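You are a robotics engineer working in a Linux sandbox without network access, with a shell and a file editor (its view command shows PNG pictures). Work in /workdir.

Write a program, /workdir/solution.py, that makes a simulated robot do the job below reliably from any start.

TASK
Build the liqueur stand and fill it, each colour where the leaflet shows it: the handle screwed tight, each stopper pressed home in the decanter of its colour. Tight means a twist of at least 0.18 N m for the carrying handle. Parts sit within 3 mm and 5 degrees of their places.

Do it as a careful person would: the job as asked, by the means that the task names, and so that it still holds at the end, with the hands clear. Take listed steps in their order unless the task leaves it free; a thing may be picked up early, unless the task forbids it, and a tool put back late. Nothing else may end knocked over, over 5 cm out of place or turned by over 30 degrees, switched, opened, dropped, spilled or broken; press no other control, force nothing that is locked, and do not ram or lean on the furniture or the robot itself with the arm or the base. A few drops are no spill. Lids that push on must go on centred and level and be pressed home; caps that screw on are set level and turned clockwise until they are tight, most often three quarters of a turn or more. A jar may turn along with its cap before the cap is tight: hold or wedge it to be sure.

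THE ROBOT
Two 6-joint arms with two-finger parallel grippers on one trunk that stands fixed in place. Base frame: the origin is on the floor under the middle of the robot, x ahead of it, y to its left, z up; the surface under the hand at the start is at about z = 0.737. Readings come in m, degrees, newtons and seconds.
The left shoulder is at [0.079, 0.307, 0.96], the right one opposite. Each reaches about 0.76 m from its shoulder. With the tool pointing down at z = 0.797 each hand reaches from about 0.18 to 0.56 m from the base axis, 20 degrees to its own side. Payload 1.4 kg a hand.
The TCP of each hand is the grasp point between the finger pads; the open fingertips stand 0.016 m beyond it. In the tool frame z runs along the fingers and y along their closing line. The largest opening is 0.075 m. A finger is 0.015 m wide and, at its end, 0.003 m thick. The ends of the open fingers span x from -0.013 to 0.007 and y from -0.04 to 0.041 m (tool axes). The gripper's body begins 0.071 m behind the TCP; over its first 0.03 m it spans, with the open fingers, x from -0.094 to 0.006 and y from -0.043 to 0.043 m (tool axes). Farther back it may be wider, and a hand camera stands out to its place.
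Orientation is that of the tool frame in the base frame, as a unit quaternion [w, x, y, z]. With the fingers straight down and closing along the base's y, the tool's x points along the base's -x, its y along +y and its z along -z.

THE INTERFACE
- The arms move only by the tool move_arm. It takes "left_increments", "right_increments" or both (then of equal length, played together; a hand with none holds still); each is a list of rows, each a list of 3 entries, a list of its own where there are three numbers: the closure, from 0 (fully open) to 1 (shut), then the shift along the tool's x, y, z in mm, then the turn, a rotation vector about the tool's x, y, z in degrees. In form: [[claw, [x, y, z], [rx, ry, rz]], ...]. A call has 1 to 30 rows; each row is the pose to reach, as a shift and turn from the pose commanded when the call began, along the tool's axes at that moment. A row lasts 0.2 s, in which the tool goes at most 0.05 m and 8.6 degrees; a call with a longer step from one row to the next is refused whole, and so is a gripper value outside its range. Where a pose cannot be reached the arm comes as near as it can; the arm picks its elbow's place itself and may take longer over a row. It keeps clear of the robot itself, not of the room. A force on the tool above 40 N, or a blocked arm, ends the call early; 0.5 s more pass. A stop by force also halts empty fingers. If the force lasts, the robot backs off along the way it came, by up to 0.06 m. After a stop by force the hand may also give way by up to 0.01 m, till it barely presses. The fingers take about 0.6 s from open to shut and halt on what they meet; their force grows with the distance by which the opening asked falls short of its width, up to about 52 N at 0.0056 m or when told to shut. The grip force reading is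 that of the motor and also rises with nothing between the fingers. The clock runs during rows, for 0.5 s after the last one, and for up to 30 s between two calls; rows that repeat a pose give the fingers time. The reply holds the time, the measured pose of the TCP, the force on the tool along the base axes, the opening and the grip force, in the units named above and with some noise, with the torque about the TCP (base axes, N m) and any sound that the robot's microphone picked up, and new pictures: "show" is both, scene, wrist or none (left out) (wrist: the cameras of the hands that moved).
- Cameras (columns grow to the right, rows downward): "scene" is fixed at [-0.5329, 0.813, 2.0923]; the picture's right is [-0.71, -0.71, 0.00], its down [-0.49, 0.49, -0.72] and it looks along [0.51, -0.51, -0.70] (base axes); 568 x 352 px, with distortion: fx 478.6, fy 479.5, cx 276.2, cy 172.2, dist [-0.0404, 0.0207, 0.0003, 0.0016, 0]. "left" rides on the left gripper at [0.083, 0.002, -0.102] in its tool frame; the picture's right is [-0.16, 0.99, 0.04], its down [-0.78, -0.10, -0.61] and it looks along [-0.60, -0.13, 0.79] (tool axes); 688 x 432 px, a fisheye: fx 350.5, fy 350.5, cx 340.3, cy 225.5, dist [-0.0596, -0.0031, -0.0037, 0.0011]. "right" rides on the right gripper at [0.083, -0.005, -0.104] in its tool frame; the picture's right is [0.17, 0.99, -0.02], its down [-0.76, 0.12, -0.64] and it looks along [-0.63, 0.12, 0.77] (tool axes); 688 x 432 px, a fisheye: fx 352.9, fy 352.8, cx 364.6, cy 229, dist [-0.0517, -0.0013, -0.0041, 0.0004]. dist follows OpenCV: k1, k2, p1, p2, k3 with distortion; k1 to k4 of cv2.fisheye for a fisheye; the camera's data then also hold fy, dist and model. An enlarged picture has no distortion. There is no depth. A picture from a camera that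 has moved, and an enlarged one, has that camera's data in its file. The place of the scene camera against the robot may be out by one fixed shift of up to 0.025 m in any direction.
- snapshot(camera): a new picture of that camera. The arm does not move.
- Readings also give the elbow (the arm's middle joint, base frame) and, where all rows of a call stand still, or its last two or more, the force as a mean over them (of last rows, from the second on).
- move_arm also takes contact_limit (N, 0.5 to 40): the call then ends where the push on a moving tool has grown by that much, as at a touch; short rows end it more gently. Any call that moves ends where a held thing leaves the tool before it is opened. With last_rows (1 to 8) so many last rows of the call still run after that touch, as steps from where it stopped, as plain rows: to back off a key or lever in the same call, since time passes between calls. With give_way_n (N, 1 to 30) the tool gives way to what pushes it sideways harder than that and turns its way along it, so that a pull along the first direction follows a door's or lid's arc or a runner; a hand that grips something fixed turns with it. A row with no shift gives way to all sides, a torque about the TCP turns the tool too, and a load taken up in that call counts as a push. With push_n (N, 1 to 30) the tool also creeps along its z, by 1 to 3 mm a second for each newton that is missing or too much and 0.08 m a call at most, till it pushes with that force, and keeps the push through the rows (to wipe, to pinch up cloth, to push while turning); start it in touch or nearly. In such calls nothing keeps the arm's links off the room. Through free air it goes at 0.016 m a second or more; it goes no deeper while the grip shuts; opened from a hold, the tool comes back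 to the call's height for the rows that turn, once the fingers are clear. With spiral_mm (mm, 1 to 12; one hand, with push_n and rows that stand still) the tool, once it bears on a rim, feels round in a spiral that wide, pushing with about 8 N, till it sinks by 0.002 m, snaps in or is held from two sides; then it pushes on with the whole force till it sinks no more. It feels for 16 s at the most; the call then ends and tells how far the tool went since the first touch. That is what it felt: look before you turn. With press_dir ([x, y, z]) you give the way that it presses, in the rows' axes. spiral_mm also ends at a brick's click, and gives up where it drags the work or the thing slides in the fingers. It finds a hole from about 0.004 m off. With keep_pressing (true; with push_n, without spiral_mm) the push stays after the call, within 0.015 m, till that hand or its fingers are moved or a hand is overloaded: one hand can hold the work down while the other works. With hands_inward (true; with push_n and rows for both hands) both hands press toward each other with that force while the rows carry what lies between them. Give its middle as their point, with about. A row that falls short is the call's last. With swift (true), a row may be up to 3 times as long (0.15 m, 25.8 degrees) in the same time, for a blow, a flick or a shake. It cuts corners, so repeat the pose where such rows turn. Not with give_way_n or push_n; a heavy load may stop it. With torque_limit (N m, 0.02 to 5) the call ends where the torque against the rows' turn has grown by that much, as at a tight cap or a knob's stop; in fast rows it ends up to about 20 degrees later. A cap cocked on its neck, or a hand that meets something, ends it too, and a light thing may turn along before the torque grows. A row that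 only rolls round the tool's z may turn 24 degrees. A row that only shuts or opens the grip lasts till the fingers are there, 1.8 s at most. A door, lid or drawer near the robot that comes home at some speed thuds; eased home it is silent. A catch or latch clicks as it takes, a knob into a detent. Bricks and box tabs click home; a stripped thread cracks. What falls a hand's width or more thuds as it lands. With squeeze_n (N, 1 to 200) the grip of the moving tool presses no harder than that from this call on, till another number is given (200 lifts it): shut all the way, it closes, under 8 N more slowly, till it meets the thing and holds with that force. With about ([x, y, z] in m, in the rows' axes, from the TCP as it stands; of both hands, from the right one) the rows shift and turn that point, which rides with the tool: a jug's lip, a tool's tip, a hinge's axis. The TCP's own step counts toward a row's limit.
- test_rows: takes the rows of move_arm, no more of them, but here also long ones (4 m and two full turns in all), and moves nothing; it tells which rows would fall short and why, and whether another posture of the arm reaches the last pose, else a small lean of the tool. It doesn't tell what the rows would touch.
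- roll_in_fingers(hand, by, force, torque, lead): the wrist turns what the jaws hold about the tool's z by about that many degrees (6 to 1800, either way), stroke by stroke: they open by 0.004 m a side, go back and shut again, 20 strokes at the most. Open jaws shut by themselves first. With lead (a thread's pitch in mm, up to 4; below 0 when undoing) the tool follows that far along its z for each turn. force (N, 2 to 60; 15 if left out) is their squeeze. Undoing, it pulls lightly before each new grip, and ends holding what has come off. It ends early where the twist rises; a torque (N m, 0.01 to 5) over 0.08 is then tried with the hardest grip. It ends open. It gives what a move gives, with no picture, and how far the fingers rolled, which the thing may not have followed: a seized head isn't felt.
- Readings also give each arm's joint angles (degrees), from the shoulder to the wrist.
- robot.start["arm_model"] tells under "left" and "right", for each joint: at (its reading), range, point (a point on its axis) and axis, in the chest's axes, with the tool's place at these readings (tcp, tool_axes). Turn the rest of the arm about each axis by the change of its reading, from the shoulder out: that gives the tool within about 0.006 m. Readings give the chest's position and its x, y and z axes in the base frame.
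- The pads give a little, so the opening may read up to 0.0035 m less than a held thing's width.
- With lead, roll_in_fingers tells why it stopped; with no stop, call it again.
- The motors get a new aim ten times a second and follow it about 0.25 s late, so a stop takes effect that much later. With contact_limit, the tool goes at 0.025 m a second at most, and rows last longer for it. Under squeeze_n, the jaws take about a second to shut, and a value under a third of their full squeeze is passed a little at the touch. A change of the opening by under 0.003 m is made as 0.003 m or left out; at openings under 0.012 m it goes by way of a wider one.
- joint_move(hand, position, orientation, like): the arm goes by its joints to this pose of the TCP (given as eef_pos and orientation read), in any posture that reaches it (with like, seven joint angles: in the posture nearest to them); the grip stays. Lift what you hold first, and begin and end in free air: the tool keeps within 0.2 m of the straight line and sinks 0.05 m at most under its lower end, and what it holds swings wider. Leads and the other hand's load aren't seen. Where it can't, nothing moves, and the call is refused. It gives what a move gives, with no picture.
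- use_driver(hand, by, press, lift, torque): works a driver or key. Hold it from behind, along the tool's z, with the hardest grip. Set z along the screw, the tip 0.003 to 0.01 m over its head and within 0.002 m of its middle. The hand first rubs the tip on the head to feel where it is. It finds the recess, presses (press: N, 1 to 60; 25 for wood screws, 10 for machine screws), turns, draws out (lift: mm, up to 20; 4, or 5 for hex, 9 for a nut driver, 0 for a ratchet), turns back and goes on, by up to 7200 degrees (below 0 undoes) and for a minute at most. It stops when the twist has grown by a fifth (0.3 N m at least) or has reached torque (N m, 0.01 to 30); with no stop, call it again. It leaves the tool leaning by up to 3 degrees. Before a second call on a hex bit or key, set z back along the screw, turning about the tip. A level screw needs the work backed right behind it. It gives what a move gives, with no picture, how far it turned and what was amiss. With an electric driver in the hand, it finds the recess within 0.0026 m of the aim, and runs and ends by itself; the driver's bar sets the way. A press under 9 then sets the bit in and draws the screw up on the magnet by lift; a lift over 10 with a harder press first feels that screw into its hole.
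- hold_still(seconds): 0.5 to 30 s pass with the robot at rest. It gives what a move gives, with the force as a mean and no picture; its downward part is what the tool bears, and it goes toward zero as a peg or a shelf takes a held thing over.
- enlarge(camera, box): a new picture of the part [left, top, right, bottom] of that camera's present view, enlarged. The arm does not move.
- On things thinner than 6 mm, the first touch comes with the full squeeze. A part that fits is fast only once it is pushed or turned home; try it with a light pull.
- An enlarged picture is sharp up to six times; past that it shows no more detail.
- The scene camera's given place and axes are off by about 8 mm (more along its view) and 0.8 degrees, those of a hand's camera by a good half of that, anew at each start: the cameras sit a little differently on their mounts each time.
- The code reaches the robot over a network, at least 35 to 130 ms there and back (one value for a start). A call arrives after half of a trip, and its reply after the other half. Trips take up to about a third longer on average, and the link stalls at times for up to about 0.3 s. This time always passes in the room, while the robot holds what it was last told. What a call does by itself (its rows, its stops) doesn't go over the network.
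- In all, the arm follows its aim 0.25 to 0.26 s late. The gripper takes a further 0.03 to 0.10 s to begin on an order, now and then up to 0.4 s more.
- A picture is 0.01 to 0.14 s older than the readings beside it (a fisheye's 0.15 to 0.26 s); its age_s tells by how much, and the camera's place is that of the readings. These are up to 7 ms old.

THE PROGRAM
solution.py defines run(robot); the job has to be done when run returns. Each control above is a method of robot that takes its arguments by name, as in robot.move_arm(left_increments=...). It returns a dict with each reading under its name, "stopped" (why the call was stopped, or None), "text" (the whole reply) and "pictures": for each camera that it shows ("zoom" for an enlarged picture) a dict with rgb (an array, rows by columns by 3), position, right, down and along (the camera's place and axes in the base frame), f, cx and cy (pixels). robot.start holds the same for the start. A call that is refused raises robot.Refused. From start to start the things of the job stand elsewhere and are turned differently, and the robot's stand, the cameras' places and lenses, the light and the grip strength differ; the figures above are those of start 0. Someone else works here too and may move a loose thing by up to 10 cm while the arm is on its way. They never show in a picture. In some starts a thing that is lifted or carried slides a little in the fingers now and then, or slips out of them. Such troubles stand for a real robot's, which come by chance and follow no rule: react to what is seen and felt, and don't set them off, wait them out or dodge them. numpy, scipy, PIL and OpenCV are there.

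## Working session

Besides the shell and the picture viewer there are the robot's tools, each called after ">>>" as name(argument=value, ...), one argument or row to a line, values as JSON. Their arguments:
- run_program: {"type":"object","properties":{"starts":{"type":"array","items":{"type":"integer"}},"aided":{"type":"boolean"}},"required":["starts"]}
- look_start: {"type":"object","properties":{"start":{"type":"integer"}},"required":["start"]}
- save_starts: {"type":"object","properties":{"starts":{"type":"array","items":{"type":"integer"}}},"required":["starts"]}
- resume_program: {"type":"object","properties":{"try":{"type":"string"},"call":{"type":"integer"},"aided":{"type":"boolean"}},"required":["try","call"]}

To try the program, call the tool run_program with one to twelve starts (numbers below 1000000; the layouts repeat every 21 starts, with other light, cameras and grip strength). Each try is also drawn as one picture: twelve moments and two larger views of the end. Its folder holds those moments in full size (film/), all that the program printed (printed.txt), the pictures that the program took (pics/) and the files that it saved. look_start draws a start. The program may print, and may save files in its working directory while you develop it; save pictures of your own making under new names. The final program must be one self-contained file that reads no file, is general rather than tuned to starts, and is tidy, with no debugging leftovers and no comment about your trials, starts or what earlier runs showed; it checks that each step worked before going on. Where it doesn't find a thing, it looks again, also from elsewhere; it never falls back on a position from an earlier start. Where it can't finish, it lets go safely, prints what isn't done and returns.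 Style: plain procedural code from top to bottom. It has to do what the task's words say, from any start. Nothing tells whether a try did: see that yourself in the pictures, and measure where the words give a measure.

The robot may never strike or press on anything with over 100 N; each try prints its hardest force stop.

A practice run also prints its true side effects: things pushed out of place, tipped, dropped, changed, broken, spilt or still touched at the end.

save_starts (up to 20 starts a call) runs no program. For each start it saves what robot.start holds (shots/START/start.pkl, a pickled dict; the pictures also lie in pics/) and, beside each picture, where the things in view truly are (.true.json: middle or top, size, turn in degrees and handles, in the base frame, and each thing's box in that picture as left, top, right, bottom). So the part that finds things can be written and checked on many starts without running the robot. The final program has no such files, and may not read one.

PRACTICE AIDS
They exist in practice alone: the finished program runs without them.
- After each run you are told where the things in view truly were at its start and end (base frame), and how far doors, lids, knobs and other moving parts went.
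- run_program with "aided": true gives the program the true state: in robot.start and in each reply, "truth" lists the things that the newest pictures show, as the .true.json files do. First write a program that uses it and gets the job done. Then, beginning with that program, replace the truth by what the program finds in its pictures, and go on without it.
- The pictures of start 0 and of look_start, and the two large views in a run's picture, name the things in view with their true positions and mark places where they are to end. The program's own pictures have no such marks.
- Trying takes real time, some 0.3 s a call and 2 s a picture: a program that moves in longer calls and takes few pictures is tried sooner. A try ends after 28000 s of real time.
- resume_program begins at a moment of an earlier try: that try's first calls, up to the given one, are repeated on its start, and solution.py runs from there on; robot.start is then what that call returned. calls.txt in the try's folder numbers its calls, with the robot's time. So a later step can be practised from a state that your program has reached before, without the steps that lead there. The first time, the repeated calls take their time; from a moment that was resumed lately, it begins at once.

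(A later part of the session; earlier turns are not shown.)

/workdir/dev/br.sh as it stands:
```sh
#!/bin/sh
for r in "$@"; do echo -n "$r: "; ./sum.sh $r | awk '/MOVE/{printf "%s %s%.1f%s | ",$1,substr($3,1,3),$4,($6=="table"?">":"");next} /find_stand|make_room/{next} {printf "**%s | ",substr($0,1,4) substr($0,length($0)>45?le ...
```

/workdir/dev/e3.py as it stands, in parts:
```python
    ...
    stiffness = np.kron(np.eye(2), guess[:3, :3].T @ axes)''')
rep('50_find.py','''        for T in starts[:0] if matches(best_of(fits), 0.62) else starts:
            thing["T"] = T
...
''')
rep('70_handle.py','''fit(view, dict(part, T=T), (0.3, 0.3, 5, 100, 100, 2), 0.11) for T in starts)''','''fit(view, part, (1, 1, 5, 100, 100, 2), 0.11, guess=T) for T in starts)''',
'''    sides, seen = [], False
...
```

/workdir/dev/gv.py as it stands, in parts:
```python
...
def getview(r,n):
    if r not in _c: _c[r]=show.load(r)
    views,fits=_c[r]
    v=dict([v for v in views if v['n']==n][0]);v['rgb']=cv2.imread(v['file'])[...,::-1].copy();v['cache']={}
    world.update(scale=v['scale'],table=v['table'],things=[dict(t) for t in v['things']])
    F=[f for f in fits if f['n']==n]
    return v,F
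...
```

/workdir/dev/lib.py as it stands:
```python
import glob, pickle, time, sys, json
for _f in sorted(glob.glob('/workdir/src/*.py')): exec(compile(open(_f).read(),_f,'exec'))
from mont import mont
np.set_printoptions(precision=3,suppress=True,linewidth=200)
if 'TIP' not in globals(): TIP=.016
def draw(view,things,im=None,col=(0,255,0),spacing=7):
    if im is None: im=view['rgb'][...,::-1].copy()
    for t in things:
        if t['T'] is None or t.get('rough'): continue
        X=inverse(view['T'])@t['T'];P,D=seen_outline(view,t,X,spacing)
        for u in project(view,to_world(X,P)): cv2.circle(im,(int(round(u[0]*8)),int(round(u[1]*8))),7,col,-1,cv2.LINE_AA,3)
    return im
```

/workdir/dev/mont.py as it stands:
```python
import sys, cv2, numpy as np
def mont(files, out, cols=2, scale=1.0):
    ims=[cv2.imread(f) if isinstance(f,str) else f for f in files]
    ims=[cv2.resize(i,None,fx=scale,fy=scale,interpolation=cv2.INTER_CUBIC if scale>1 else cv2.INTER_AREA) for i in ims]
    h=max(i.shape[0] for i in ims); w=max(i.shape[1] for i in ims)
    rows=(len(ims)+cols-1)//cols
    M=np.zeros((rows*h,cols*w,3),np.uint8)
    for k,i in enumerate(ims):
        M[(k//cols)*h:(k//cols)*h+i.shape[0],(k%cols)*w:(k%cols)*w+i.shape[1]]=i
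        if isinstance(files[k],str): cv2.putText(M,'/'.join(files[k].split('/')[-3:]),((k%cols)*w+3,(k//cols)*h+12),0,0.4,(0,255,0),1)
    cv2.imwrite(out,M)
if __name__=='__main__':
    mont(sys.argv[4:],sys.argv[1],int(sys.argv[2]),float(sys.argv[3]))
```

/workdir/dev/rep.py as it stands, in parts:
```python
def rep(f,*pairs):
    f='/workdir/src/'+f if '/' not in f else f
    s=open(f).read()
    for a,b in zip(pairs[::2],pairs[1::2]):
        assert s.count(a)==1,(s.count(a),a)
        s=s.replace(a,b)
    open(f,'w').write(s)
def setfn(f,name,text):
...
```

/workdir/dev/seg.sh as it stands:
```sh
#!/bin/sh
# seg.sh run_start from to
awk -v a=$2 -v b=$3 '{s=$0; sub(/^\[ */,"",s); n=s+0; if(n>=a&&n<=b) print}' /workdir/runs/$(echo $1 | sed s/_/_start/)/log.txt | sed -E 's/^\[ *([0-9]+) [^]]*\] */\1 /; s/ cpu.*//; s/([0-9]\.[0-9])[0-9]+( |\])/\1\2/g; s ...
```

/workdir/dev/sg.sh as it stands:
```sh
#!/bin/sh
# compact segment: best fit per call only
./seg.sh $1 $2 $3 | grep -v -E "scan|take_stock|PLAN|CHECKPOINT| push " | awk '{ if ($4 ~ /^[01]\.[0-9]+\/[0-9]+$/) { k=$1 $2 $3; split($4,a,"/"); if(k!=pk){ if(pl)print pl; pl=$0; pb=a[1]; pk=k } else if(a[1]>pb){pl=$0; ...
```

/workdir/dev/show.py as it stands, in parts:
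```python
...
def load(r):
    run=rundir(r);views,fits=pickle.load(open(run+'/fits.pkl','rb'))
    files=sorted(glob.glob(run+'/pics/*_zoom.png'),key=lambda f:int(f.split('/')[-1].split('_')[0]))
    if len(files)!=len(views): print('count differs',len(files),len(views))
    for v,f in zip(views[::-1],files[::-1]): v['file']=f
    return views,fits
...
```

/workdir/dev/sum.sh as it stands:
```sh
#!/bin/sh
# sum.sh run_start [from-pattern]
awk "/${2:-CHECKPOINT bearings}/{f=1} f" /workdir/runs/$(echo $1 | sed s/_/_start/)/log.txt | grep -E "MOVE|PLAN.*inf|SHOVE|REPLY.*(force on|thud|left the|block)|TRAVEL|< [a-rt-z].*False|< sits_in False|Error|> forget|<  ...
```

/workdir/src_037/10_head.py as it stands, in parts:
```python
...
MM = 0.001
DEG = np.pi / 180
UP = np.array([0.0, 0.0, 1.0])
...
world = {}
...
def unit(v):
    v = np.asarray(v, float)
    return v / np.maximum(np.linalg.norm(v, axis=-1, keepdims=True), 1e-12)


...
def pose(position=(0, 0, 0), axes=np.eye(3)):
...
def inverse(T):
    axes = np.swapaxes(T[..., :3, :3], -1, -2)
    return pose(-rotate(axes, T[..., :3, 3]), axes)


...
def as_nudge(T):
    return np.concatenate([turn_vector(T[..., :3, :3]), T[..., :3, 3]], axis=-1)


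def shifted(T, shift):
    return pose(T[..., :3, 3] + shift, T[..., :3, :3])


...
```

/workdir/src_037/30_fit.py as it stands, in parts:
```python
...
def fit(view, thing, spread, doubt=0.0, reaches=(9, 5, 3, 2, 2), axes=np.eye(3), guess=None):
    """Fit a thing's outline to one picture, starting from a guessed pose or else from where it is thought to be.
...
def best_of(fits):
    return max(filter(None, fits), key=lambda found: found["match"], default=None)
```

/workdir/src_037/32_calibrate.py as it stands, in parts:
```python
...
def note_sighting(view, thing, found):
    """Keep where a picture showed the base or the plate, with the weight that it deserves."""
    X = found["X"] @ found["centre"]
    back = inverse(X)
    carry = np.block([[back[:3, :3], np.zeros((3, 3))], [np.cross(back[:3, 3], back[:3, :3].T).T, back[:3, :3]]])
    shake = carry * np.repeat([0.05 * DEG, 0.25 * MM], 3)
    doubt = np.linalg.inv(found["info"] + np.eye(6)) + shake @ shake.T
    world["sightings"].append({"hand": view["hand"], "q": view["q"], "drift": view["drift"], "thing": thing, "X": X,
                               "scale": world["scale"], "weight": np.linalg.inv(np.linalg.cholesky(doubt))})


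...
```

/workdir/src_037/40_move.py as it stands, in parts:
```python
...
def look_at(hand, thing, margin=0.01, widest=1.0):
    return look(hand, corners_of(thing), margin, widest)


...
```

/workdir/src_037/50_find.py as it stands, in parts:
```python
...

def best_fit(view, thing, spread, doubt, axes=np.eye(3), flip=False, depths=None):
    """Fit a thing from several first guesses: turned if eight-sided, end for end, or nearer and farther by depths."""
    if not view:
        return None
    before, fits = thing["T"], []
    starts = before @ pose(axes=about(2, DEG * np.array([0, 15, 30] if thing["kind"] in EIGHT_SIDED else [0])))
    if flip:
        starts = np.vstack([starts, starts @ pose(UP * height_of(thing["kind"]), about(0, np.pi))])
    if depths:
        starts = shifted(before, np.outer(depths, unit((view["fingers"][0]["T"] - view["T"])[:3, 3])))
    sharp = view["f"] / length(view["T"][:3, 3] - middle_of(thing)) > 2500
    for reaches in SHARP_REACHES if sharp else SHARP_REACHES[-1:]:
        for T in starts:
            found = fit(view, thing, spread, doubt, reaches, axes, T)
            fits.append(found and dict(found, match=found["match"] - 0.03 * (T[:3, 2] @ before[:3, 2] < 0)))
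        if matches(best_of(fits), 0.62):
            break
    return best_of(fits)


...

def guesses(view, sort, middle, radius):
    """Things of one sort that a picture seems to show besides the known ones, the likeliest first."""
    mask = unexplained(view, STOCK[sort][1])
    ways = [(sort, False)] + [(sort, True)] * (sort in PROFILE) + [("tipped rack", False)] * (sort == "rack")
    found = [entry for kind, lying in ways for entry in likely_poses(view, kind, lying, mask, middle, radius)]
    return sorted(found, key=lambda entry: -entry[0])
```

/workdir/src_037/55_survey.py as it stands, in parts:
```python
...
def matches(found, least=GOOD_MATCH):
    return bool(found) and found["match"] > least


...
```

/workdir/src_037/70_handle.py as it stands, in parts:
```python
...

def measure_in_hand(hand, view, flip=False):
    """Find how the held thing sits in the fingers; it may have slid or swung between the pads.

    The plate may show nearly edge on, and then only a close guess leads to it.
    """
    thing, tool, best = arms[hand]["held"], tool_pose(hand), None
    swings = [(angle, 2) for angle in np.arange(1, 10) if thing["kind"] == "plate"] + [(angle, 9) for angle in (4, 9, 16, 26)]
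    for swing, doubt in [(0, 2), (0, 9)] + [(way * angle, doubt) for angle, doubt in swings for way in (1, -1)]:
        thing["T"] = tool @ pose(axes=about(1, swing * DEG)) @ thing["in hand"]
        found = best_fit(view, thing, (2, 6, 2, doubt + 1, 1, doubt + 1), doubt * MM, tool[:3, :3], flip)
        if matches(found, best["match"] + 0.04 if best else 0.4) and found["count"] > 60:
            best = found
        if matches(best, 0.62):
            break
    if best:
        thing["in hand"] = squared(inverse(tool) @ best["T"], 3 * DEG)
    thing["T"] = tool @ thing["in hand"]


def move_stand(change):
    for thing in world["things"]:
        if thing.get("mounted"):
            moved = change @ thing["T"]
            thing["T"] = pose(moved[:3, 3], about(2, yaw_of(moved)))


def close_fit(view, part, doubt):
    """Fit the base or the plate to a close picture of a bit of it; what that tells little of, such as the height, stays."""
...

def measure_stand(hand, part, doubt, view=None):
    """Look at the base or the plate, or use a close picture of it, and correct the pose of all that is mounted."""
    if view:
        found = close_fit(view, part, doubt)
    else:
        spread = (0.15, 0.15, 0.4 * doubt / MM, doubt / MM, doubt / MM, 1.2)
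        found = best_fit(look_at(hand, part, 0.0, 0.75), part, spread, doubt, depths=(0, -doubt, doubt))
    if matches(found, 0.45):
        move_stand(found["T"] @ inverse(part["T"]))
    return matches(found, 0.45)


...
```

>>> run_program(
  starts=[337,343,344,351,352,353,355],
)

```text
start 337: the program ran to its end; ended at 1143 s after 710 calls; force stops 0; side effects: none; picture: runs/037_start337/film.png
truly, at the start (base frame, m): liqueur stand base middle [0.58, 0.045, 0.775], turned -156.0 degrees; brass pillar middle [0.291, 0.52, 0.765], turned -98.0 degrees; brass pillar middle [0.435, 0.209, 0.765], turned 135.0 degrees; brass pillar middle [0.361, 0.528, 0.765], turned -132.0 degrees; brass pillar middle [0.297, 0.376, 0.765], turned 109.0 degrees; gallery plate middle [0.501, 0.4, 0.766], turned 98.0 degrees; opaline glass middle [0.74, -0.205, 0.769], turned 62.0 degrees; opaline glass middle [0.358, -0.072, 0.769], turned -96.0 degrees; opaline glass middle [0.616, -0.157, 0.769], turned 21.0 degrees; opaline glass middle [0.347, 0.002, 0.769], turned 127.0 degrees; opaline glass middle [0.486, -0.115, 0.769], turned 144.0 degrees; opaline glass middle [0.668, -0.181, 0.769], turned -76.0 degrees; opaline decanter middle [0.424, -0.324, 0.801], turned 152.0 degrees; opaline decanter middle [0.525, -0.416, 0.801], turned 17.0 degrees; carrying handle middle [0.466, -0.204, 0.757], turned -156.0 degrees; stopper middle [0.388, 0.16, 0.753], turned -70.0 degrees
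truly, at the end (base frame, m): liqueur stand base middle [0.581, 0.044, 0.775], turned -156.0 degrees; brass pillar middle [0.512, -0.063, 0.776], turned -105.0 degrees; brass pillar middle [0.706, 0.024, 0.776], turned 82.0 degrees; brass pillar middle [0.649, 0.152, 0.776], turned 121.0 degrees; brass pillar middle [0.455, 0.065, 0.776], turned 144.0 degrees; gallery plate middle [0.581, 0.044, 0.794], turned 24.0 degrees; opaline glass middle [0.66, 0.014, 0.793], turned 101.0 degrees; opaline glass middle [0.55, -0.032, 0.793], turned -171.0 degrees; opaline glass middle [0.604, -0.009, 0.793], turned 73.0 degrees; opaline glass middle [0.612, 0.12, 0.793], turned 96.0 degrees; opaline glass middle [0.559, 0.097, 0.793], turned 162.0 degrees; opaline glass middle [0.504, 0.072, 0.793], turned -36.0 degrees; opaline decanter middle [0.634, 0.067, 0.825], turned 175.0 degrees; opaline decanter middle [0.529, 0.02, 0.825], turned 40.0 degrees; carrying handle middle [0.581, 0.044, 0.858], turned 8.0 degrees; stopper middle [0.634, 0.067, 0.89], turned 153.0 degrees
The stand is built and filled.

start 343: the program ran to its end; ended at 1695 s after 1008 calls; force stops 0; side effects: none; picture: runs/037_start343/film.png
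truly, at the start (base frame, m): liqueur stand base middle [0.549, -0.156, 0.78], turned 145.0 degrees; brass pillar middle [0.316, 0.013, 0.77], turned -160.0 degrees; brass pillar middle [0.296, 0.088, 0.77], turned -50.0 degrees; brass pillar middle [0.431, 0.331, 0.77], turned -9.0 degrees; brass pillar middle [0.419, 0.16, 0.77], turned -37.0 degrees; gallery plate middle [0.568, 0.16, 0.768], turned 101.0 degrees; opaline glass middle [0.363, -0.388, 0.774], turned -58.0 degrees; opaline glass middle [0.486, -0.373, 0.774], turned -79.0 degrees; opaline glass middle [0.586, -0.471, 0.774], turned 157.0 degrees; opaline glass middle [0.729, -0.424, 0.774], turned -84.0 degrees; opaline glass middle [0.67, -0.421, 0.774], turned 102.0 degrees; opaline glass middle [0.378, -0.262, 0.774], turned 118.0 degrees; opaline decanter middle [0.543, -0.357, 0.806], turned 128.0 degrees; opaline decanter middle [0.404, -0.582, 0.806], turned -106.0 degrees; carrying handle middle [0.547, -0.564, 0.762], turned 117.0 degrees; stopper middle [0.296, 0.268, 0.758], turned 97.0 degrees
truly, at the end (base frame, m): liqueur stand base middle [0.549, -0.156, 0.78], turned 145.0 degrees; brass pillar middle [0.423, -0.153, 0.781], turned -62.0 degrees; brass pillar middle [0.597, -0.273, 0.781], turned -89.0 degrees; brass pillar middle [0.502, -0.039, 0.781], turned 13.0 degrees; brass pillar middle [0.676, -0.158, 0.781], turned -34.0 degrees; gallery plate middle [0.55, -0.156, 0.799], turned -34.0 degrees; opaline glass middle [0.363, -0.388, 0.774], turned -58.0 degrees; opaline glass middle [0.438, 0.063, 0.774], turned -38.0 degrees; opaline glass middle [0.599, -0.476, 0.774], turned -150.0 degrees; opaline glass middle [0.729, -0.424, 0.774], turned -84.0 degrees; opaline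 glass middle [0.67, -0.421, 0.774], turned 102.0 degrees; opaline glass middle [0.378, -0.262, 0.774], turned 118.0 degrees; opaline decanter middle [0.543, -0.357, 0.806], turned 128.0 degrees; opaline decanter middle [0.404, -0.582, 0.806], turned -106.0 degrees; carrying handle middle [0.549, -0.156, 0.863], turned 173.0 degrees; stopper middle [0.296, 0.268, 0.758], turned 97.0 degrees
Not done: putting each glass in its place, and all that follows it.

start 344: the program ran to its end; ended at 1089 s after 708 calls; force stops 0; side effects: none; picture: runs/037_start344/film.png
truly, at the start (base frame, m): liqueur stand base middle [0.471, -0.117, 0.78], turned 2.0 degrees; brass pillar middle [0.407, 0.166, 0.77], turned -41.0 degrees; brass pillar middle [0.308, 0.136, 0.77], turned -177.0 degrees; brass pillar middle [0.423, 0.297, 0.77], turned -60.0 degrees; brass pillar middle [0.501, -0.002, 0.77], turned -136.0 degrees; gallery plate middle [0.625, 0.192, 0.769], turned -72.0 degrees; opaline glass middle [0.53, -0.287, 0.774], turned 135.0 degrees; opaline glass middle [0.634, -0.315, 0.774], turned -119.0 degrees; opaline glass middle [0.36, -0.255, 0.774], turned 171.0 degrees; opaline glass middle [0.359, -0.332, 0.774], turned 131.0 degrees; opaline glass middle [0.377, -0.464, 0.774], turned -29.0 degrees; opaline glass middle [0.486, -0.478, 0.774], turned 63.0 degrees; opaline decanter middle [0.661, -0.097, 0.806], turned -1.0 degrees; opaline decanter middle [0.791, -0.503, 0.806], turned -178.0 degrees; carrying handle middle [0.662, -0.548, 0.762], turned -150.0 degrees; stopper middle [0.475, 0.077, 0.758], turned -87.0 degrees
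truly, at the end (base frame, m): liqueur stand base middle [0.471, -0.118, 0.78], turned 2.0 degrees; brass pillar middle [0.575, -0.045, 0.781], turned -55.0 degrees; brass pillar middle [0.367, -0.19, 0.781], turned 120.0 degrees; brass pillar middle [0.579, -0.184, 0.781], turned 156.0 degrees; gallery plate middle [0.471, -0.119, 0.799], turned -178.0 degrees; opaline glass middle [0.474, -0.177, 0.798], turned -57.0 degrees; opaline glass middle [0.532, -0.173, 0.798], turned -94.0 degrees; opaline glass middle [0.414, -0.176, 0.798], turned 145.0 degrees; opaline glass middle [0.47, -0.06, 0.798], turned -8.0 degrees; opaline glass middle [0.411, -0.063, 0.798], turned 37.0 degrees; opaline glass middle [0.529, -0.06, 0.798], turned 94.0 degrees; opaline decanter middle [0.529, -0.117, 0.83], turned 36.0 degrees; opaline decanter middle [0.414, -0.12, 0.83], turned 179.0 degrees; carrying handle middle [0.471, -0.118, 0.863], turned 11.0 degrees; stopper middle [0.529, -0.117, 0.894], turned 116.0 degrees; stopper middle [0.414, -0.12, 0.894], turned 106.0 degrees
The stand is built and filled.

start 351: the program ran to its end; ended at 1178 s after 766 calls; force stops 0; side effects: none; picture: runs/037_start351/film.png
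truly, at the start (base frame, m): liqueur stand base middle [0.546, -0.078, 0.773], turned -87.0 degrees; brass pillar middle [0.48, 0.22, 0.763], turned -88.0 degrees; brass pillar middle [0.357, 0.294, 0.763], turned 100.0 degrees; brass pillar middle [0.359, 0.361, 0.763], turned -43.0 degrees; brass pillar middle [0.553, 0.088, 0.763], turned -85.0 degrees; gallery plate middle [0.625, 0.257, 0.764], turned -84.0 degrees; opaline glass middle [0.41, 0.025, 0.767], turned -15.0 degrees; opaline glass middle [0.653, -0.262, 0.767], turned -24.0 degrees; opaline glass middle [0.6, -0.34, 0.767], turned 180.0 degrees; opaline glass middle [0.41, -0.143, 0.767], turned 101.0 degrees; opaline glass middle [0.756, -0.359, 0.767], turned 64.0 degrees; opaline glass middle [0.526, -0.408, 0.767], turned 7.0 degrees; opaline decanter middle [0.732, -0.132, 0.797], turned 23.0 degrees; opaline decanter middle [0.516, -0.255, 0.797], turned -88.0 degrees; carrying handle middle [0.403, -0.378, 0.756], turned -92.0 degrees; stopper middle [0.466, 0.324, 0.752], turned -64.0 degrees
truly, at the end (base frame, m): liqueur stand base middle [0.57, -0.058, 0.773], turned -62.0 degrees; brass pillar middle [0.675, -0.115, 0.774], turned -47.0 degrees; brass pillar middle [0.465, -0.001, 0.774], turned 13.0 degrees; brass pillar middle [0.581, 0.061, 0.774], turned 12.0 degrees; brass pillar middle [0.559, -0.177, 0.774], turned -47.0 degrees; gallery plate middle [0.569, -0.058, 0.791], turned -62.0 degrees; opaline glass middle [0.52, -0.083, 0.79], turned 129.0 degrees; opaline glass middle [0.548, -0.134, 0.79], turned -59.0 degrees; opaline glass middle [0.494, -0.034, 0.79], turned -123.0 degrees; opaline glass middle [0.618, -0.033, 0.79], turned 97.0 degrees; opaline glass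 middle [0.644, -0.081, 0.79], turned 123.0 degrees; opaline glass middle [0.592, 0.018, 0.79], turned 72.0 degrees; opaline decanter middle [0.595, -0.104, 0.82], turned 42.0 degrees; opaline decanter middle [0.545, -0.011, 0.82], turned -152.0 degrees; carrying handle middle [0.57, -0.058, 0.851], turned -37.0 degrees; stopper middle [0.595, -0.104, 0.881], turned 169.0 degrees
The stand is built and filled.

start 352: the program ran to its end; ended at 1180 s after 756 calls; force stops 0; side effects: none; picture: runs/037_start352/film.png
truly, at the start (base frame, m): liqueur stand base middle [0.546, -0.074, 0.773], turned 92.0 degrees; brass pillar middle [0.455, 0.251, 0.763], turned 171.0 degrees; brass pillar middle [0.41, 0.011, 0.763], turned 158.0 degrees; brass pillar middle [0.452, 0.196, 0.763], turned 125.0 degrees; brass pillar middle [0.367, 0.045, 0.763], turned 150.0 degrees; gallery plate middle [0.588, 0.249, 0.761], turned -92.0 degrees; opaline glass middle [0.743, -0.29, 0.767], turned 106.0 degrees; opaline glass middle [0.706, -0.128, 0.767], turned -74.0 degrees; opaline glass middle [0.483, -0.517, 0.767], turned -73.0 degrees; opaline glass middle [0.417, -0.273, 0.767], turned -77.0 degrees; opaline glass middle [0.65, -0.253, 0.767], turned 77.0 degrees; opaline glass middle [0.479, -0.257, 0.767], turned -51.0 degrees; opaline decanter middle [0.505, -0.407, 0.799], turned -53.0 degrees; opaline decanter middle [0.402, -0.083, 0.799], turned 176.0 degrees; carrying handle middle [0.652, -0.426, 0.755], turned -128.0 degrees; stopper middle [0.419, -0.217, 0.751], turned -87.0 degrees
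truly, at the end (base frame, m): liqueur stand base middle [0.521, -0.05, 0.773], turned 106.0 degrees; brass pillar middle [0.559, 0.071, 0.774], turned 151.0 degrees; brass pillar middle [0.617, -0.133, 0.774], turned 128.0 degrees; brass pillar middle [0.425, 0.032, 0.774], turned -60.0 degrees; brass pillar middle [0.483, -0.171, 0.774], turned -60.0 degrees; gallery plate middle [0.521, -0.05, 0.792], turned -74.0 degrees; opaline glass middle [0.45, -0.007, 0.791], turned 132.0 degrees; opaline glass middle [0.467, -0.065, 0.791], turned -44.0 degrees; opaline glass middle [0.483, -0.124, 0.791], turned -42.0 degrees; opaline glass middle [0.577, -0.033, 0.791], turned -84.0 degrees; opaline glass middle [0.562, 0.023, 0.791], turned 67.0 degrees; opaline glass middle [0.592, -0.09, 0.791], turned -73.0 degrees; opaline decanter middle [0.536, -0.105, 0.822], turned -6.0 degrees; opaline decanter middle [0.505, 0.005, 0.822], turned 179.0 degrees; carrying handle middle [0.521, -0.05, 0.856], turned 104.0 degrees; stopper middle [0.536, -0.105, 0.887], turned -102.0 degrees
The stand is built and filled.

start 353: the program ran to its end; ended at 1145 s after 784 calls; force stops 0; side effects: none; picture: runs/037_start353/film.png
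truly, at the start (base frame, m): liqueur stand base middle [0.639, 0.03, 0.764], turned -97.0 degrees; brass pillar middle [0.453, 0.327, 0.756], turned 146.0 degrees; brass pillar middle [0.462, 0.134, 0.756], turned 107.0 degrees; brass pillar middle [0.531, 0.141, 0.756], turned -17.0 degrees; brass pillar middle [0.485, 0.01, 0.756], turned 177.0 degrees; gallery plate middle [0.693, 0.285, 0.756], turned -107.0 degrees; opaline glass middle [0.447, 0.087, 0.759], turned 73.0 degrees; opaline glass middle [0.458, -0.088, 0.759], turned -107.0 degrees; opaline glass middle [0.403, -0.183, 0.759], turned -59.0 degrees; opaline glass middle [0.481, -0.037, 0.759], turned -77.0 degrees; opaline glass middle [0.666, -0.247, 0.759], turned 53.0 degrees; opaline glass middle [0.565, -0.156, 0.759], turned 82.0 degrees; opaline decanter middle [0.747, -0.408, 0.788], turned -9.0 degrees; opaline decanter middle [0.672, -0.16, 0.788], turned 133.0 degrees; carrying handle middle [0.535, -0.365, 0.748], turned -35.0 degrees; stopper middle [0.469, 0.39, 0.744], turned -119.0 degrees
truly, at the end (base frame, m): liqueur stand base middle [0.601, 0.035, 0.764], turned -122.0 degrees; brass pillar middle [0.599, 0.151, 0.766], turned 163.0 degrees; brass pillar middle [0.707, 0.082, 0.766], turned 133.0 degrees; brass pillar middle [0.604, -0.081, 0.766], turned -77.0 degrees; brass pillar middle [0.496, -0.013, 0.766], turned 133.0 degrees; gallery plate middle [0.601, 0.035, 0.782], turned -122.0 degrees; opaline glass middle [0.528, 0.016, 0.781], turned 13.0 degrees; opaline glass middle [0.587, 0.109, 0.781], turned -77.0 degrees; opaline glass middle [0.558, 0.062, 0.781], turned -49.0 degrees; opaline glass middle [0.647, 0.006, 0.781], turned -17.0 degrees; opaline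 glass middle [0.617, -0.039, 0.781], turned 76.0 degrees; opaline glass middle [0.675, 0.051, 0.781], turned 60.0 degrees; opaline decanter middle [0.574, -0.009, 0.81], turned 14.0 degrees; opaline decanter middle [0.629, 0.079, 0.81], turned 130.0 degrees; carrying handle middle [0.601, 0.035, 0.84], turned -38.0 degrees; stopper middle [0.574, -0.009, 0.869], turned 140.0 degrees
The stand is built and filled.

start 355: the program ran to its end; ended at 1202 s after 771 calls; force stops 0; side effects: none; picture: runs/037_start355/film.png
truly, at the start (base frame, m): liqueur stand base middle [0.553, -0.093, 0.778], turned -8.0 degrees; brass pillar middle [0.351, -0.016, 0.768], turned -63.0 degrees; brass pillar middle [0.411, 0.056, 0.752], turned -95.0 degrees; brass pillar middle [0.403, 0.336, 0.768], turned 172.0 degrees; brass pillar middle [0.405, 0.201, 0.768], turned 0.0 degrees; gallery plate middle [0.558, 0.16, 0.768], turned -66.0 degrees; opaline glass middle [0.728, -0.414, 0.773], turned 80.0 degrees; opaline glass middle [0.643, -0.432, 0.773], turned -72.0 degrees; opaline glass middle [0.538, -0.254, 0.773], turned -57.0 degrees; opaline glass middle [0.499, -0.408, 0.773], turned 21.0 degrees; opaline glass middle [0.389, -0.186, 0.773], turned -160.0 degrees; opaline glass middle [0.542, -0.517, 0.773], turned -88.0 degrees; opaline decanter middle [0.681, -0.282, 0.805], turned -100.0 degrees; opaline decanter middle [0.409, -0.315, 0.805], turned -34.0 degrees; carrying handle middle [0.566, -0.321, 0.76], turned 30.0 degrees; stopper middle [0.294, 0.19, 0.757], turned 12.0 degrees
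truly, at the end (base frame, m): liqueur stand base middle [0.553, -0.093, 0.778], turned -8.0 degrees; brass pillar middle [0.649, -0.177, 0.78], turned -58.0 degrees; brass pillar middle [0.438, -0.149, 0.78], turned -155.0 degrees; brass pillar middle [0.456, -0.01, 0.78], turned -176.0 degrees; brass pillar middle [0.668, -0.037, 0.78], turned -14.0 degrees; gallery plate middle [0.552, -0.093, 0.798], turned -8.0 degrees; opaline glass middle [0.559, -0.036, 0.796], turned 37.0 degrees; opaline glass middle [0.62, -0.043, 0.796], turned -112.0 degrees; opaline glass middle [0.5, -0.029, 0.796], turned -35.0 degrees; opaline glass middle [0.545, -0.151, 0.796], turned -157.0 degrees; opaline glass middle [0.486, -0.143, 0.796], turned 14.0 degrees; opaline glass middle [0.603, -0.16, 0.796], turned -66.0 degrees; opaline decanter middle [0.496, -0.087, 0.829], turned -102.0 degrees; opaline decanter middle [0.61, -0.1, 0.829], turned 88.0 degrees; carrying handle middle [0.553, -0.093, 0.862], turned -82.0 degrees; stopper middle [0.496, -0.087, 0.894], turned 165.0 degrees
The stand is built and filled.
```

```bash
cd /workdir/dev; python3 ns.py 37 all | cut -c1-130; ./br.sh 037_343 | cut -c1-900
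```

```text
037_start337  629 snap (0.89, 131.36) (0.88, 130.04) 6:0.0 7:2.0 9:3.5 13:4.9 18:6.2 18:8.9 22:11.7 -1:-0.4
037_start337  698 snap (0.89, 130.56) (0.86, 130.28) 4:0.0 10:0.9 12:2.6 -2:-0.9
037_start344  638 snap (0.82, 130.49) (0.81, 129.4) 6:0.0 9:1.0 7:2.0 14:2.4 16:3.3 17:5.2 -2:-0.6
037_start344  698 snap (0.57, 130.0) (0.9, 129.87) 5:0.0 7:0.5 11:0.8 11:2.3 -2:-0.4
037_start351  708 snap (0.83, 123.57) (0.82, 123.04) 5:0.0 3:1.0 7:2.6 14:3.3 14:6.0 -1:-1.8
037_start351  754 snap (0.86, 123.74) (0.8, 122.37) 3:0.0 5:1.4 12:2.6 14:3.6 14:5.0 18:7.4 -1:-1.9
037_start352  700 snap (0.87, 129.04) (0.85, 128.61) 4:0.0 7:0.9 10:2.1 1:-0.3
037_start352  743 snap (0.85, 128.9) (0.83, 129.99) 5:0.0 6:1.0 11:1.7 12:2.9 17:3.9 18:5.2 20:7.0 0:-1.0
037_start353  734 snap (0.86, 119.78) (0.82, 119.62) 5:0.0 8:1.3 10:3.1 -1:-2.0
037_start353  774 snap (0.84, 119.39) (0.83, 118.47) 2:0.0 9:0.6 13:1.9 14:4.1 -1:-1.5
037_start355  684 snap (0.83, 131.01) (0.82, 129.66) 6:0.0 4:1.9 9:3.4 15:5.2 -1:-1.0
037_start355  758 snap (0.88, 132.02) (0.86, 130.76) 1:0.0 5:1.0 12:1.3 12:2.4 14:3.1 20:4.1 21:5.7 -2:-1.5
037_343: 92 pil1.4 | 124 pil1.1 | 148 pil1.0 | **153 > forget rackwood | 176 pil0.8 | 198 pla4.5> | 216 pla2.6 | **220 > forget platewood | **221 > forget platewood | **221 < pick False | 225 pla4.2 | **231 > forget platewood | **231 < pick False | 235 pla5.7 | **239 > forget platewood | **239 < pick False | 243 pla7.0> | 261 pla5.4 | 287 han1.3 | 413 gla2.1 | **457 < lead_in False | 464 gla2.2 | **507 < lead_in False | 514 gla2.2 | **554 < lead_in False | 562 gla2.2 | **604 < lead_in False | 611 gla2.2 | **655 < lead_in False | 662 gla2.2 | **703 < lead_in False | 710 gla2.2 | **754 < lead_in False | 761 gla2.2 | **803 < lead_in False | 810 gla2.2 | **850 < lead_in False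 | 857 gla2.2 | **898 < lead_in False | 905 gla2.2 | **950 < lead_in False | 957 gla2.2 | **999 < lead_in False | **1006 < bring None | 
```

```bash
cd /workdir/dev; ./sg.sh 037_343 410 445 | cut -c1-150 | head -48
```

```text
410 swing 0 [-11.9 1.9 -1.4] [0.0 0. -0.0] 0.046
412 gap 0.4 [560.7 -135.6 797.9] -31.6
413 glide r [-0.0 0. 40.] miss [0.5 0.0 0.5] Fz -2.3 w 46.0 
413 < screw_in True
413 > bring glass dictblue (dictblue,dictblue)
413 MOVE glass 2.1 right plate [498.8 -358.4 802.5] [0.7 0.3 -0.6] [-0.4 0.9 -0.] grip [-8.7 0. 55.8] 44
413 > pick dict
418 measure glass 0.86/470 d [-0.1 -0.8 -0.6] [-0.0 0.1] foot [506.5 -355.5 -0.6]
419 glide r [-0.6 -2.0 -2.3] miss [0.6 1.6 -0.2] Fz 1.2 w 42.9 
420 glide r [-0.6 -1.7 -35.8] miss [1.2 -0.3 0.5] Fz 0.8 w 42.9 
421 measure glass 0.74/506 d [-0.0 -0.6 -0.1] [-0.5 -0.1] foot [506.7 -356.1 -0.7]
422 glide r [-1.6 -0.4 -4.7] miss [1.2 -1.2 0.7] Fz 3.5 w 42.9 
423 glide r [-1.2 1.2 -0.7] miss [1.0 -1.1 -0.0] Fz 1.1 w 42.9 
424 glide r [-1.0 1.1 0.0] miss [0.1 -0.6 -0.4] Fz -0.2 w 42.9 
426 glide r [-0.0 0.1 40.] miss [-1.0 -0.6 -2.6] Fz -1.9 w 29.0 
427 in_hand glass 0.80/201 d [0.8 1.0 0.3] [0.3 -0.0] foot [505.9 -355.6 36.9]
427 < pick True
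427 > lead_in right dictblue
430 in_hand glass 0.83/188 d [0.1 -0.2 -0.0] [-0.0 0.1] foot [640.5 -119.3 78.5]
431 stand plate 0.40/563 d [-3.0 2.1 3.9] [0. -0.0] foot [557.7 -133.4 55.1]
432 stand plate 0.36/595 d [-4.4 5.1 3.1] [0.0 -0.0] foot [556.2 -130.4 54.4]
433 glide r [0. -0. -0.2] miss [-1.1 -0.1 -1.2] Fz 0.2 w 29.0 
433 > find_stand_again right
437 find_stand_again plate 0.93/213 d [-0.7 0.3 0.1] [0.2 -0.0] foot [560. -135.2 51.3]
437 < find_stand_again None
441 in_hand glass 0.84/188 d [0.2 0.0 0.2] [-0. -0.2] foot [639.5 -119.6 79.7]
442 stand plate 0.41/563 d [-2.9 1.1 4.0] [-0.1 0.0] foot [557.0 -134.0 55.4]
443 stand plate 0.37/581 d [-3.7 3.0 3.0] [-0.1 -0.2] foot [556.2 -132.1 54.3]
444 glide r [0.0 -0. -1.0] miss [-1.9 -0.1 -1.2] Fz -1.2 w 29.0 
444 > find_stand_again right
```

```bash
cd /workdir/dev; python3 show.py a 2 0.95 '037_343:n in (431,220,231,239)'
```

```text
4
```

View /workdir/v/a.png

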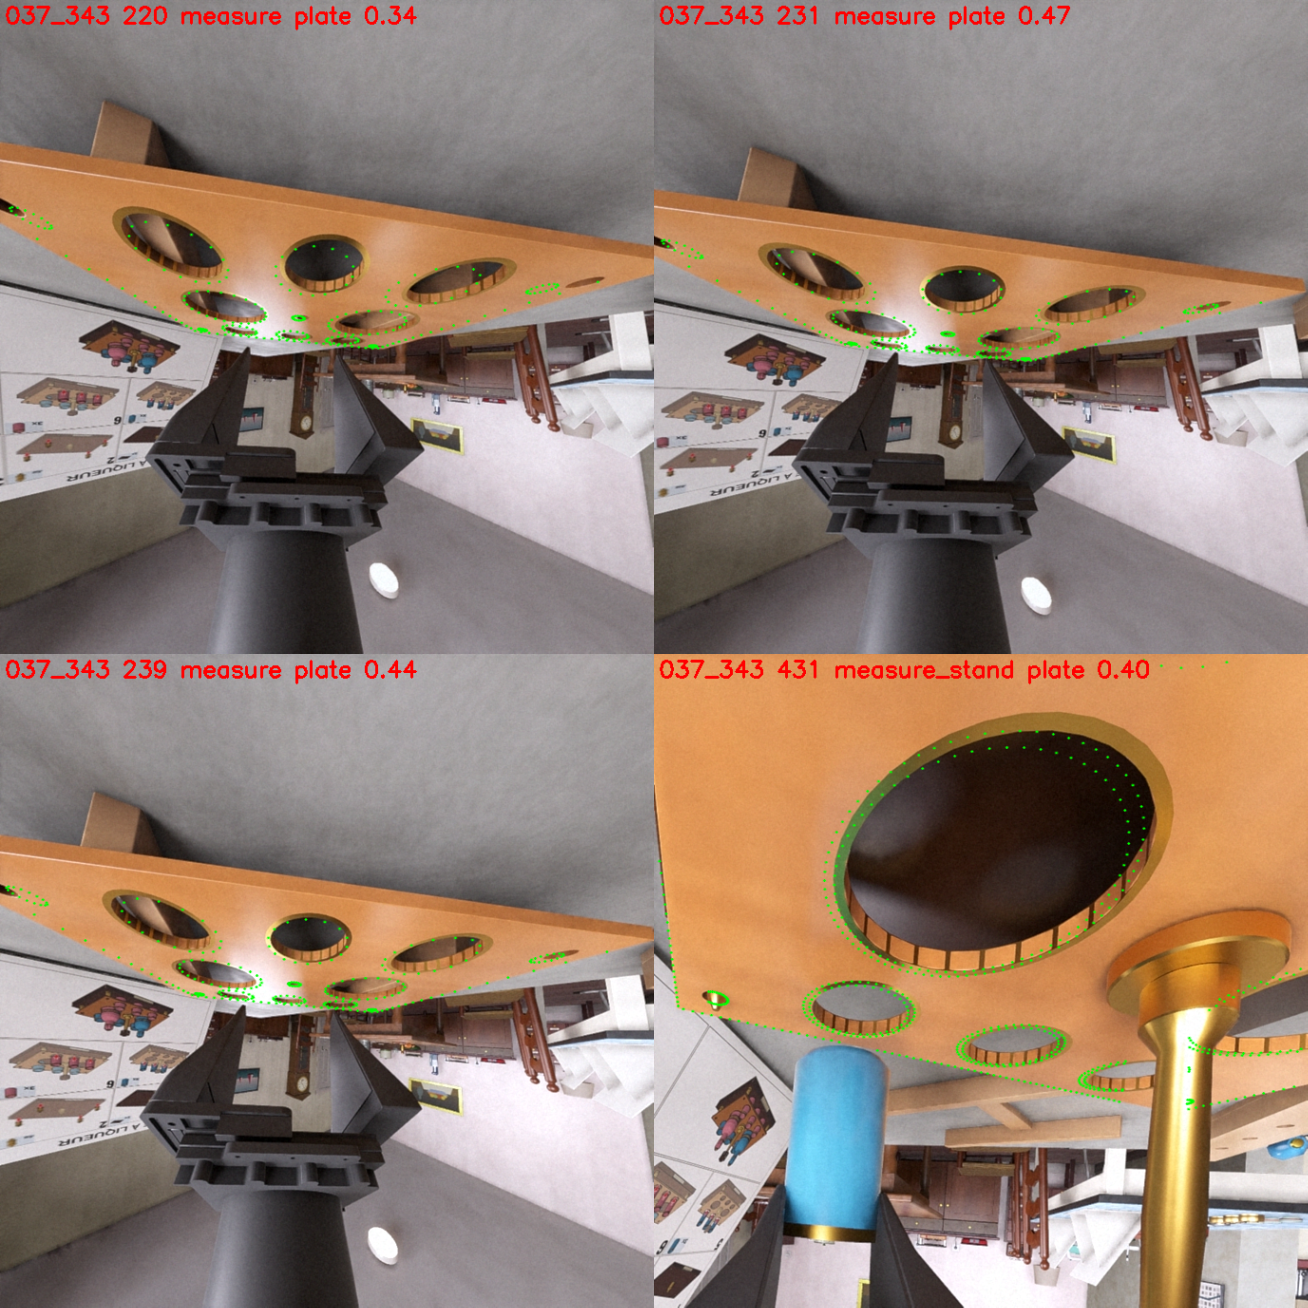

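```bash
cd /workdir/dev; cat gv.py | head -30; grep adjust ../runs/037_start343/log.txt | tail -1 | cut -c1-200; grep -E 'calibrate' ../runs/037_start343/log.txt | cut -c1-100
```

```text
from lib import *
import lib,show
_c={}
def getview(r,n):
    if r not in _c: _c[r]=show.load(r)
    views,fits=_c[r]
    v=dict([v for v in views if v['n']==n][0]);v['rgb']=cv2.imread(v['file'])[...,::-1].copy();v['cache']={}
    world.update(scale=v['scale'],table=v['table'],things=[dict(t) for t in v['things']])
    F=[f for f in fits if f['n']==n]
    return v,F
def thing_for(f):
    c=[t for t in world['things'] if t['kind']==f['kind']]
    t=min(c,key=lambda t:length(middle_of(t)-middle_of(dict(t,T=f['T0'])))) if c else None
    if t is None or length(middle_of(t)-middle_of(dict(t,T=f['T0'])))>.02: t={'kind':f['kind']}
    t['T']=f['T0'];return t
[  52  104.3   109]    adjust [2.3 3.6 1.7 2.5 3.  3.1 4.7 4.  4.2 2.  2.1 2. ] 250.0 0.7467
[   6   14.5    16] > calibrate right base
[  27   55.9    59] < calibrate True cpu 1.4
[  27   55.9    59] > calibrate left base
[  52  104.3   109] < calibrate True cpu 1.4
```

```bash
cd /workdir/dev; cat lib.py | head -12; cat > z1.py <<'E'
from gv import *
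np.set_printoptions(precision=1,suppress=True,linewidth=200)
for n in (220,231,239,431,432,442):
    v,F=getview('037_343',n)
    t=[t for t in world['things'] if t['kind']=='plate'][0]
    fits=[fit(v,t,(1,1,2,10,10,10),0,(40,28,20,14,9,5,3,2,2),guess=shifted(t['T'],np.random.default_rng(i).normal(size=3)*4*MM)) for i in range(8)]
    f=best_of(fits);d=as_nudge(f['T']@inverse(pose(t['T'][:3,3],t['T'][:3,:3])))
    dd=(f['T']-t['T'])[:3,3]/MM
    print(n,v['hand'],'f',round(v['f']),[round(x['match'],2) for x in fits],'d',dd,'in tool',dd@v['fingers'][0]['T'][:3,:3],'rot',d[:3]/DEG,'q',v['q']/DEG)
E
OMP_NUM_THREADS=1 python3 z1.py
```

```text
import glob, pickle, time, sys, json
for _f in sorted(glob.glob('/workdir/src/*.py')): exec(compile(open(_f).read(),_f,'exec'))
from mont import mont
np.set_printoptions(precision=3,suppress=True,linewidth=200)
if 'TIP' not in globals(): TIP=.016
def draw(view,things,im=None,col=(0,255,0),spacing=7):
    if im is None: im=view['rgb'][...,::-1].copy()
    for t in things:
        if t['T'] is None or t.get('rough'): continue
        X=inverse(view['T'])@t['T'];P,D=seen_outline(view,t,X,spacing)
        for u in project(view,to_world(X,P)): cv2.circle(im,(int(round(u[0]*8)),int(round(u[1]*8))),7,col,-1,cv2.LINE_AA,3)
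    return im
220 right f 177 [0.74, 0.63, 0.74, 0.31, 0.73, 0.48, 0.74, 0.74] d [-6.3  0.3  5.4] in tool [-0.9  4.1 -7.1] rot [ 0.1 -0.4 -0.1] q [ 43.   76.4 -59.7  29.1  -5.    5.6]
231 right f 180 [0.73, 0.72, 0.73, 0.37, 0.73, 0.35, 0.29, 0.73] d [-5.1 -0.3  6.7] in tool [-2.1  2.9 -7.6] rot [ 0.  -0.6  0. ] q [ 43.2  76.4 -58.4  28.7  -5.    6.1]
239 right f 179 [0.75, 0.75, 0.74, 0.39, 0.74, 0.34, 0.31, 0.75] d [-4.8 -0.9  5.9] in tool [-1.5  2.3 -7.2] rot [ 0.  -0.6 -0.1] q [ 43.2  76.3 -58.3  28.5  -5.1   6.1]
431 right f 454 [0.46, 0.44, 0.2, 0.11, 0.6, 0.17, 0.15, 0.4] d [-5.2  0.3  4.8] in tool [-3.  5. -4.] rot [ 0.1 -0.5 -0.2] q [  5.1  63.6 -49.4  48.8  46.  -49.9]
432 right f 454 [0.45, 0.4, 0.32, 0.1, 0.62, 0.2, 0.19, 0.39] d [-5.3  0.3  4.8] in tool [-3.   5.1 -4.1] rot [ 0.1 -0.5 -0.3] q [  5.1  63.6 -49.4  48.8  46.  -49.9]
442 right f 453 [0.47, 0.44, 0.28, 0.12, 0.71, 0.21, 0.15, 0.41] d [-4.2 -0.4  4.6] in tool [-2.6  3.8 -4.2] rot [ 0.  -0.5  0. ] q [  5.   63.1 -48.6  48.5  46.3 -49.8]
```

```bash
cd /workdir/dev; python3 - <<'E'
from rep import *
rep('50_find.py','''def best_fit(view, thing, spread, doubt, axes=np.eye(3), flip=False, depths=None):
    """Fit a thing from several first guesses: turned if eight-sided, end for end, or nearer and farther by depths."""''',
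'''def best_fit(view, thing, spread, doubt, axes=np.eye(3), flip=False, shifts=None):
    """Fit a thing from several first guesses: turned if eight-sided, end for end, or moved by each of the shifts."""''',
'''    if depths:
        starts = shifted(before, np.outer(depths, unit((view["fingers"][0]["T"] - view["T"])[:3, 3])))
''','''    if shifts is not None:
        starts = shifted(before, shifts)
''',
'''def guesses(view, sort, middle, radius):''','''def slab_fit(view, part, doubt):
    """Fit the base or the plate. From close by only a good guess leads to it, so other depths and heights are tried."""
    spread, best = (0.2, 0.2, 0.4 * doubt / MM, doubt / MM, doubt / MM, 1.2), None
    for height in np.array([0, 2.5, -2.5, 5, -5, 8, -8]) * MM:
        if not view or matches(best, 0.6) or abs(height) > 1.3 * doubt:
            break
        depths = np.outer([0, -doubt, doubt], unit((view["fingers"][0]["T"] - view["T"])[:3, 3]))
        found = best_fit(view, part, spread, doubt, shifts=depths + UP * height)
        if matches(found, best["match"] + 0.05 if best else 0):
            best = found
    return best


def guesses(view, sort, middle, radius):''')
setfn('70_handle.py','measure_stand','''
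def measure_stand(hand, part, doubt, view=None):
    """Look at the base or the plate, or use a close picture of it, and correct the pose of all that is mounted."""
    found = close_fit(view, part, doubt) if view else slab_fit(look_at(hand, part, 0.0, 0.75), part, doubt)
    if matches(found, 0.45):
        move_stand(found["T"] @ inverse(part["T"]))
    return matches(found, 0.45)
''')
rep('32_calibrate.py','showed the base or the plate, with','showed the base, with')
E
cat > z2.py <<'E'
from gv import *
import os
np.set_printoptions(precision=1,suppress=True,linewidth=200)
for d in sys.argv[1:]:
    r=d.split('/')[-1].replace('start','');views,fits=show.load(r)
    by={}
    for f in fits:
        if f['kind'] in('plate','base') and f['by'] in('measure_stand','measure','slab_fit'): by.setdefault(f['n'],[]).append(f)
    inhand={f['n'] for f in fits if f['by']=='measure_in_hand'};k=0
    for n,F in by.items():
        old=max(F,key=lambda f:f['match'])
        if n in inhand or old['match']>0.6 or k>=7: continue
        k+=1;v,_=getview(r,n);t=[t for t in world['things'] if t['kind']==old['kind']][0];t['T']=F[0]['T0']
        s=f"{r} {n} {old['by'][:9]} {old['kind']} {old['match']:.2f} {(old['T']-t['T'])[:3,3]/MM}"
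        for doubt in(4,10):
            t0=time.process_time();f=slab_fit(v,t,doubt*MM)
            s+=f" | {f['match']:.2f}/{f['count']} {(f['T']-t['T'])[:3,3]/MM} {time.process_time()-t0:.0f}s" if f else ' | none'
        print(s,flush=True)
E
(OMP_NUM_THREADS=1 python3 z2.py ../runs/037* > /tmp/a.txt &  OMP_NUM_THREADS=1 python3 z2.py ../runs/034* ../runs/033* > /tmp/b.txt; wait); cat /tmp/a.txt /tmp/b.txt | head -40
```

```text
037_343 220 measure plate 0.34 [2.6 3.4 2.9] | 0.61/273 [-4.5  1.7  5.1] 0s | 0.62/274 [-4.5  1.9  5. ] 0s
037_343 231 measure plate 0.47 [-2.1  3.9  5.3] | 0.53/295 [-3.1  1.5  5.9] 0s | 0.71/292 [-5.1 -0.3  6.6] 0s
037_343 239 measure plate 0.44 [-1.5  3.4  4.4] | 0.73/270 [-4.8 -0.9  5.9] 0s | 0.73/270 [-4.8 -0.9  5.8] 0s
037_343 266 measure plate 0.56 [2.3 1.5 1.7] | 0.80/354 [ 0.  -1.6  2.9] 0s | 0.79/355 [ 0.  -1.6  3. ] 0s
037_343 271 measure plate 0.58 [-1.9  0.3  1. ] | 0.71/340 [-2.8 -0.7  1.3] 0s | 0.67/339 [-2.8 -0.8  1.4] 0s
037_343 431 measure_s plate 0.40 [-3.   2.2  3.9] | 0.76/606 [-5.5  0.   5. ] 4s | 0.76/606 [-5.5  0.   5. ] 3s
037_343 432 measure_s plate 0.36 [-4.5  5.2  3.2] | 0.73/606 [-5.5  0.   5. ] 3s | 0.73/606 [-5.5  0.1  5. ] 4s
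037_351 89 measure_s base 0.05 [-0.9  1.6  3. ] | 0.06/221 [-0.8  1.7  3. ] 0s | 0.06/207 [-1.8  9.4  6. ] 1s
037_351 90 measure_s base 0.05 [-6.1  6.3  9.7] | 0.05/221 [-0.9  1.2  3.1] 0s | 0.06/211 [-1.6  9.2  5.7] 1s
037_351 108 measure_s base 0.10 [-6.2 -1.1  1.7] | 0.10/341 [-6.2 -1.2  1.6] 2s | 0.10/380 [-18.6   8.    2.8] 4s
037_351 109 measure_s base 0.11 [-20.3  10.5   3.8] | 0.09/315 [ 7.2 -4.4  0.1] 2s | 0.10/381 [-19.5   7.3   2.9] 4s
037_351 274 measure_s base 0.54 [-2.7 -0.3  6.6] | 0.67/176 [-3.  -0.4  6.8] 0s | 0.72/178 [-3.4 -0.5  7. ] 0s
037_353 273 measure_s base 0.53 [0.9 2.1 0.3] | 0.53/129 [1.  2.1 0.3] 0s | 0.52/130 [0.9 2.1 0.3] 1s
037_355 271 measure_s base 0.53 [-0.7 -0.7 -0.5] | 0.53/115 [-0.7 -0.7 -0.5] 1s | 0.54/115 [-0.7 -0.7 -0.5] 1s
034_317 267 measure_s base 0.58 [0.4 0.1 0.2] | 0.59/103 [0.4 0.1 0.2] 0s | 0.57/103 [0.4 0.1 0.2] 1s
034_319 261 measure_s base 0.55 [0.2 1.4 0.1] | 0.56/135 [0.2 1.4 0.1] 0s | 0.57/135 [0.2 1.4 0.1] 1s
034_329 221 measure plate 0.53 [-0.7  1.2 -1.3] | 0.52/392 [-0.7  1.2 -1.3] 1s | 0.48/390 [-0.8  1.2 -1. ] 1s
034_329 229 measure_s base 0.50 [ 0.4 -0.4 -1.2] | 0.51/106 [ 0.5 -0.4 -1.1] 0s | 0.50/106 [ 0.5 -0.5 -1.3] 1s
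034_329 234 measure_s base 0.44 [0.3 0.6 0.8] | 0.45/117 [0.3 0.6 0.8] 0s | 0.44/113 [0.4 0.8 0.9] 1s
034_329 235 measure_s base 0.48 [0.4 0.9 1. ] | 0.45/118 [0.3 0.5 0.8] 0s | 0.49/92 [1.5 3.5 7.2] 1s
034_329 238 measure_s base 0.46 [-0.7 -0.3  0.6] | 0.56/90 [0.4 2.5 5.8] 0s | 0.49/105 [-0.5 -1.3  0.6] 1s
034_332 290 measure_s base 0.56 [ 1.7  3.1 -0.2] | 0.55/125 [ 1.8  3.1 -0.2] 0s | 0.56/125 [ 1.7  3.1 -0.1] 1s
034_335 361 measure_s plate 0.60 [-0.1  1.9 -0.3] | 0.59/654 [-0.1  1.9 -0.3] 5s | 0.59/654 [-0.1  1.9 -0.3] 8s
033_215 219 measure_s base 0.59 [-0.3 -0.7 -0.3] | 0.59/145 [-0.3 -0.7 -0.3] 1s | 0.59/144 [-0.3 -0.7 -0.3] 1s
033_215 495 measure_s plate 0.38 [ 8.8  6.4 -2.6] | 0.37/388 [ 8.8  6.5 -2.6] 4s | 0.80/405 [10.6  7.9  0.7] 0s
033_215 527 measure_s plate 0.10 [-0.4 -1.7 -1.5] | 0.40/509 [-8.1 -9.6 -4.2] 5s | 0.78/499 [-11.1 -14.   -1.4] 0s
033_223 191 measure_s base 0.56 [-0.7 -1.4  0.2] | 0.57/125 [-0.7 -1.4  0.3] 1s | 0.55/125 [-0.7 -1.4  0.3] 1s
033_232 553 measure_s plate 0.45 [ 1.2 -2.7  0.8] | 0.54/251 [0.1 0.6 1.5] 1s | 0.47/248 [-1.3 -1.4  1.5] 1s
033_268 392 measure_s base 0.49 [1.6 2.3 0.3] | 0.50/102 [1.7 2.3 0.3] 0s | 0.50/102 [1.7 2.3 0.3] 1s
033_268 665 measure_s plate 0.59 [2.  2.  0.6] | 0.59/527 [2.  2.  0.6] 5s | 0.59/526 [2.  2.  0.6] 7s
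```

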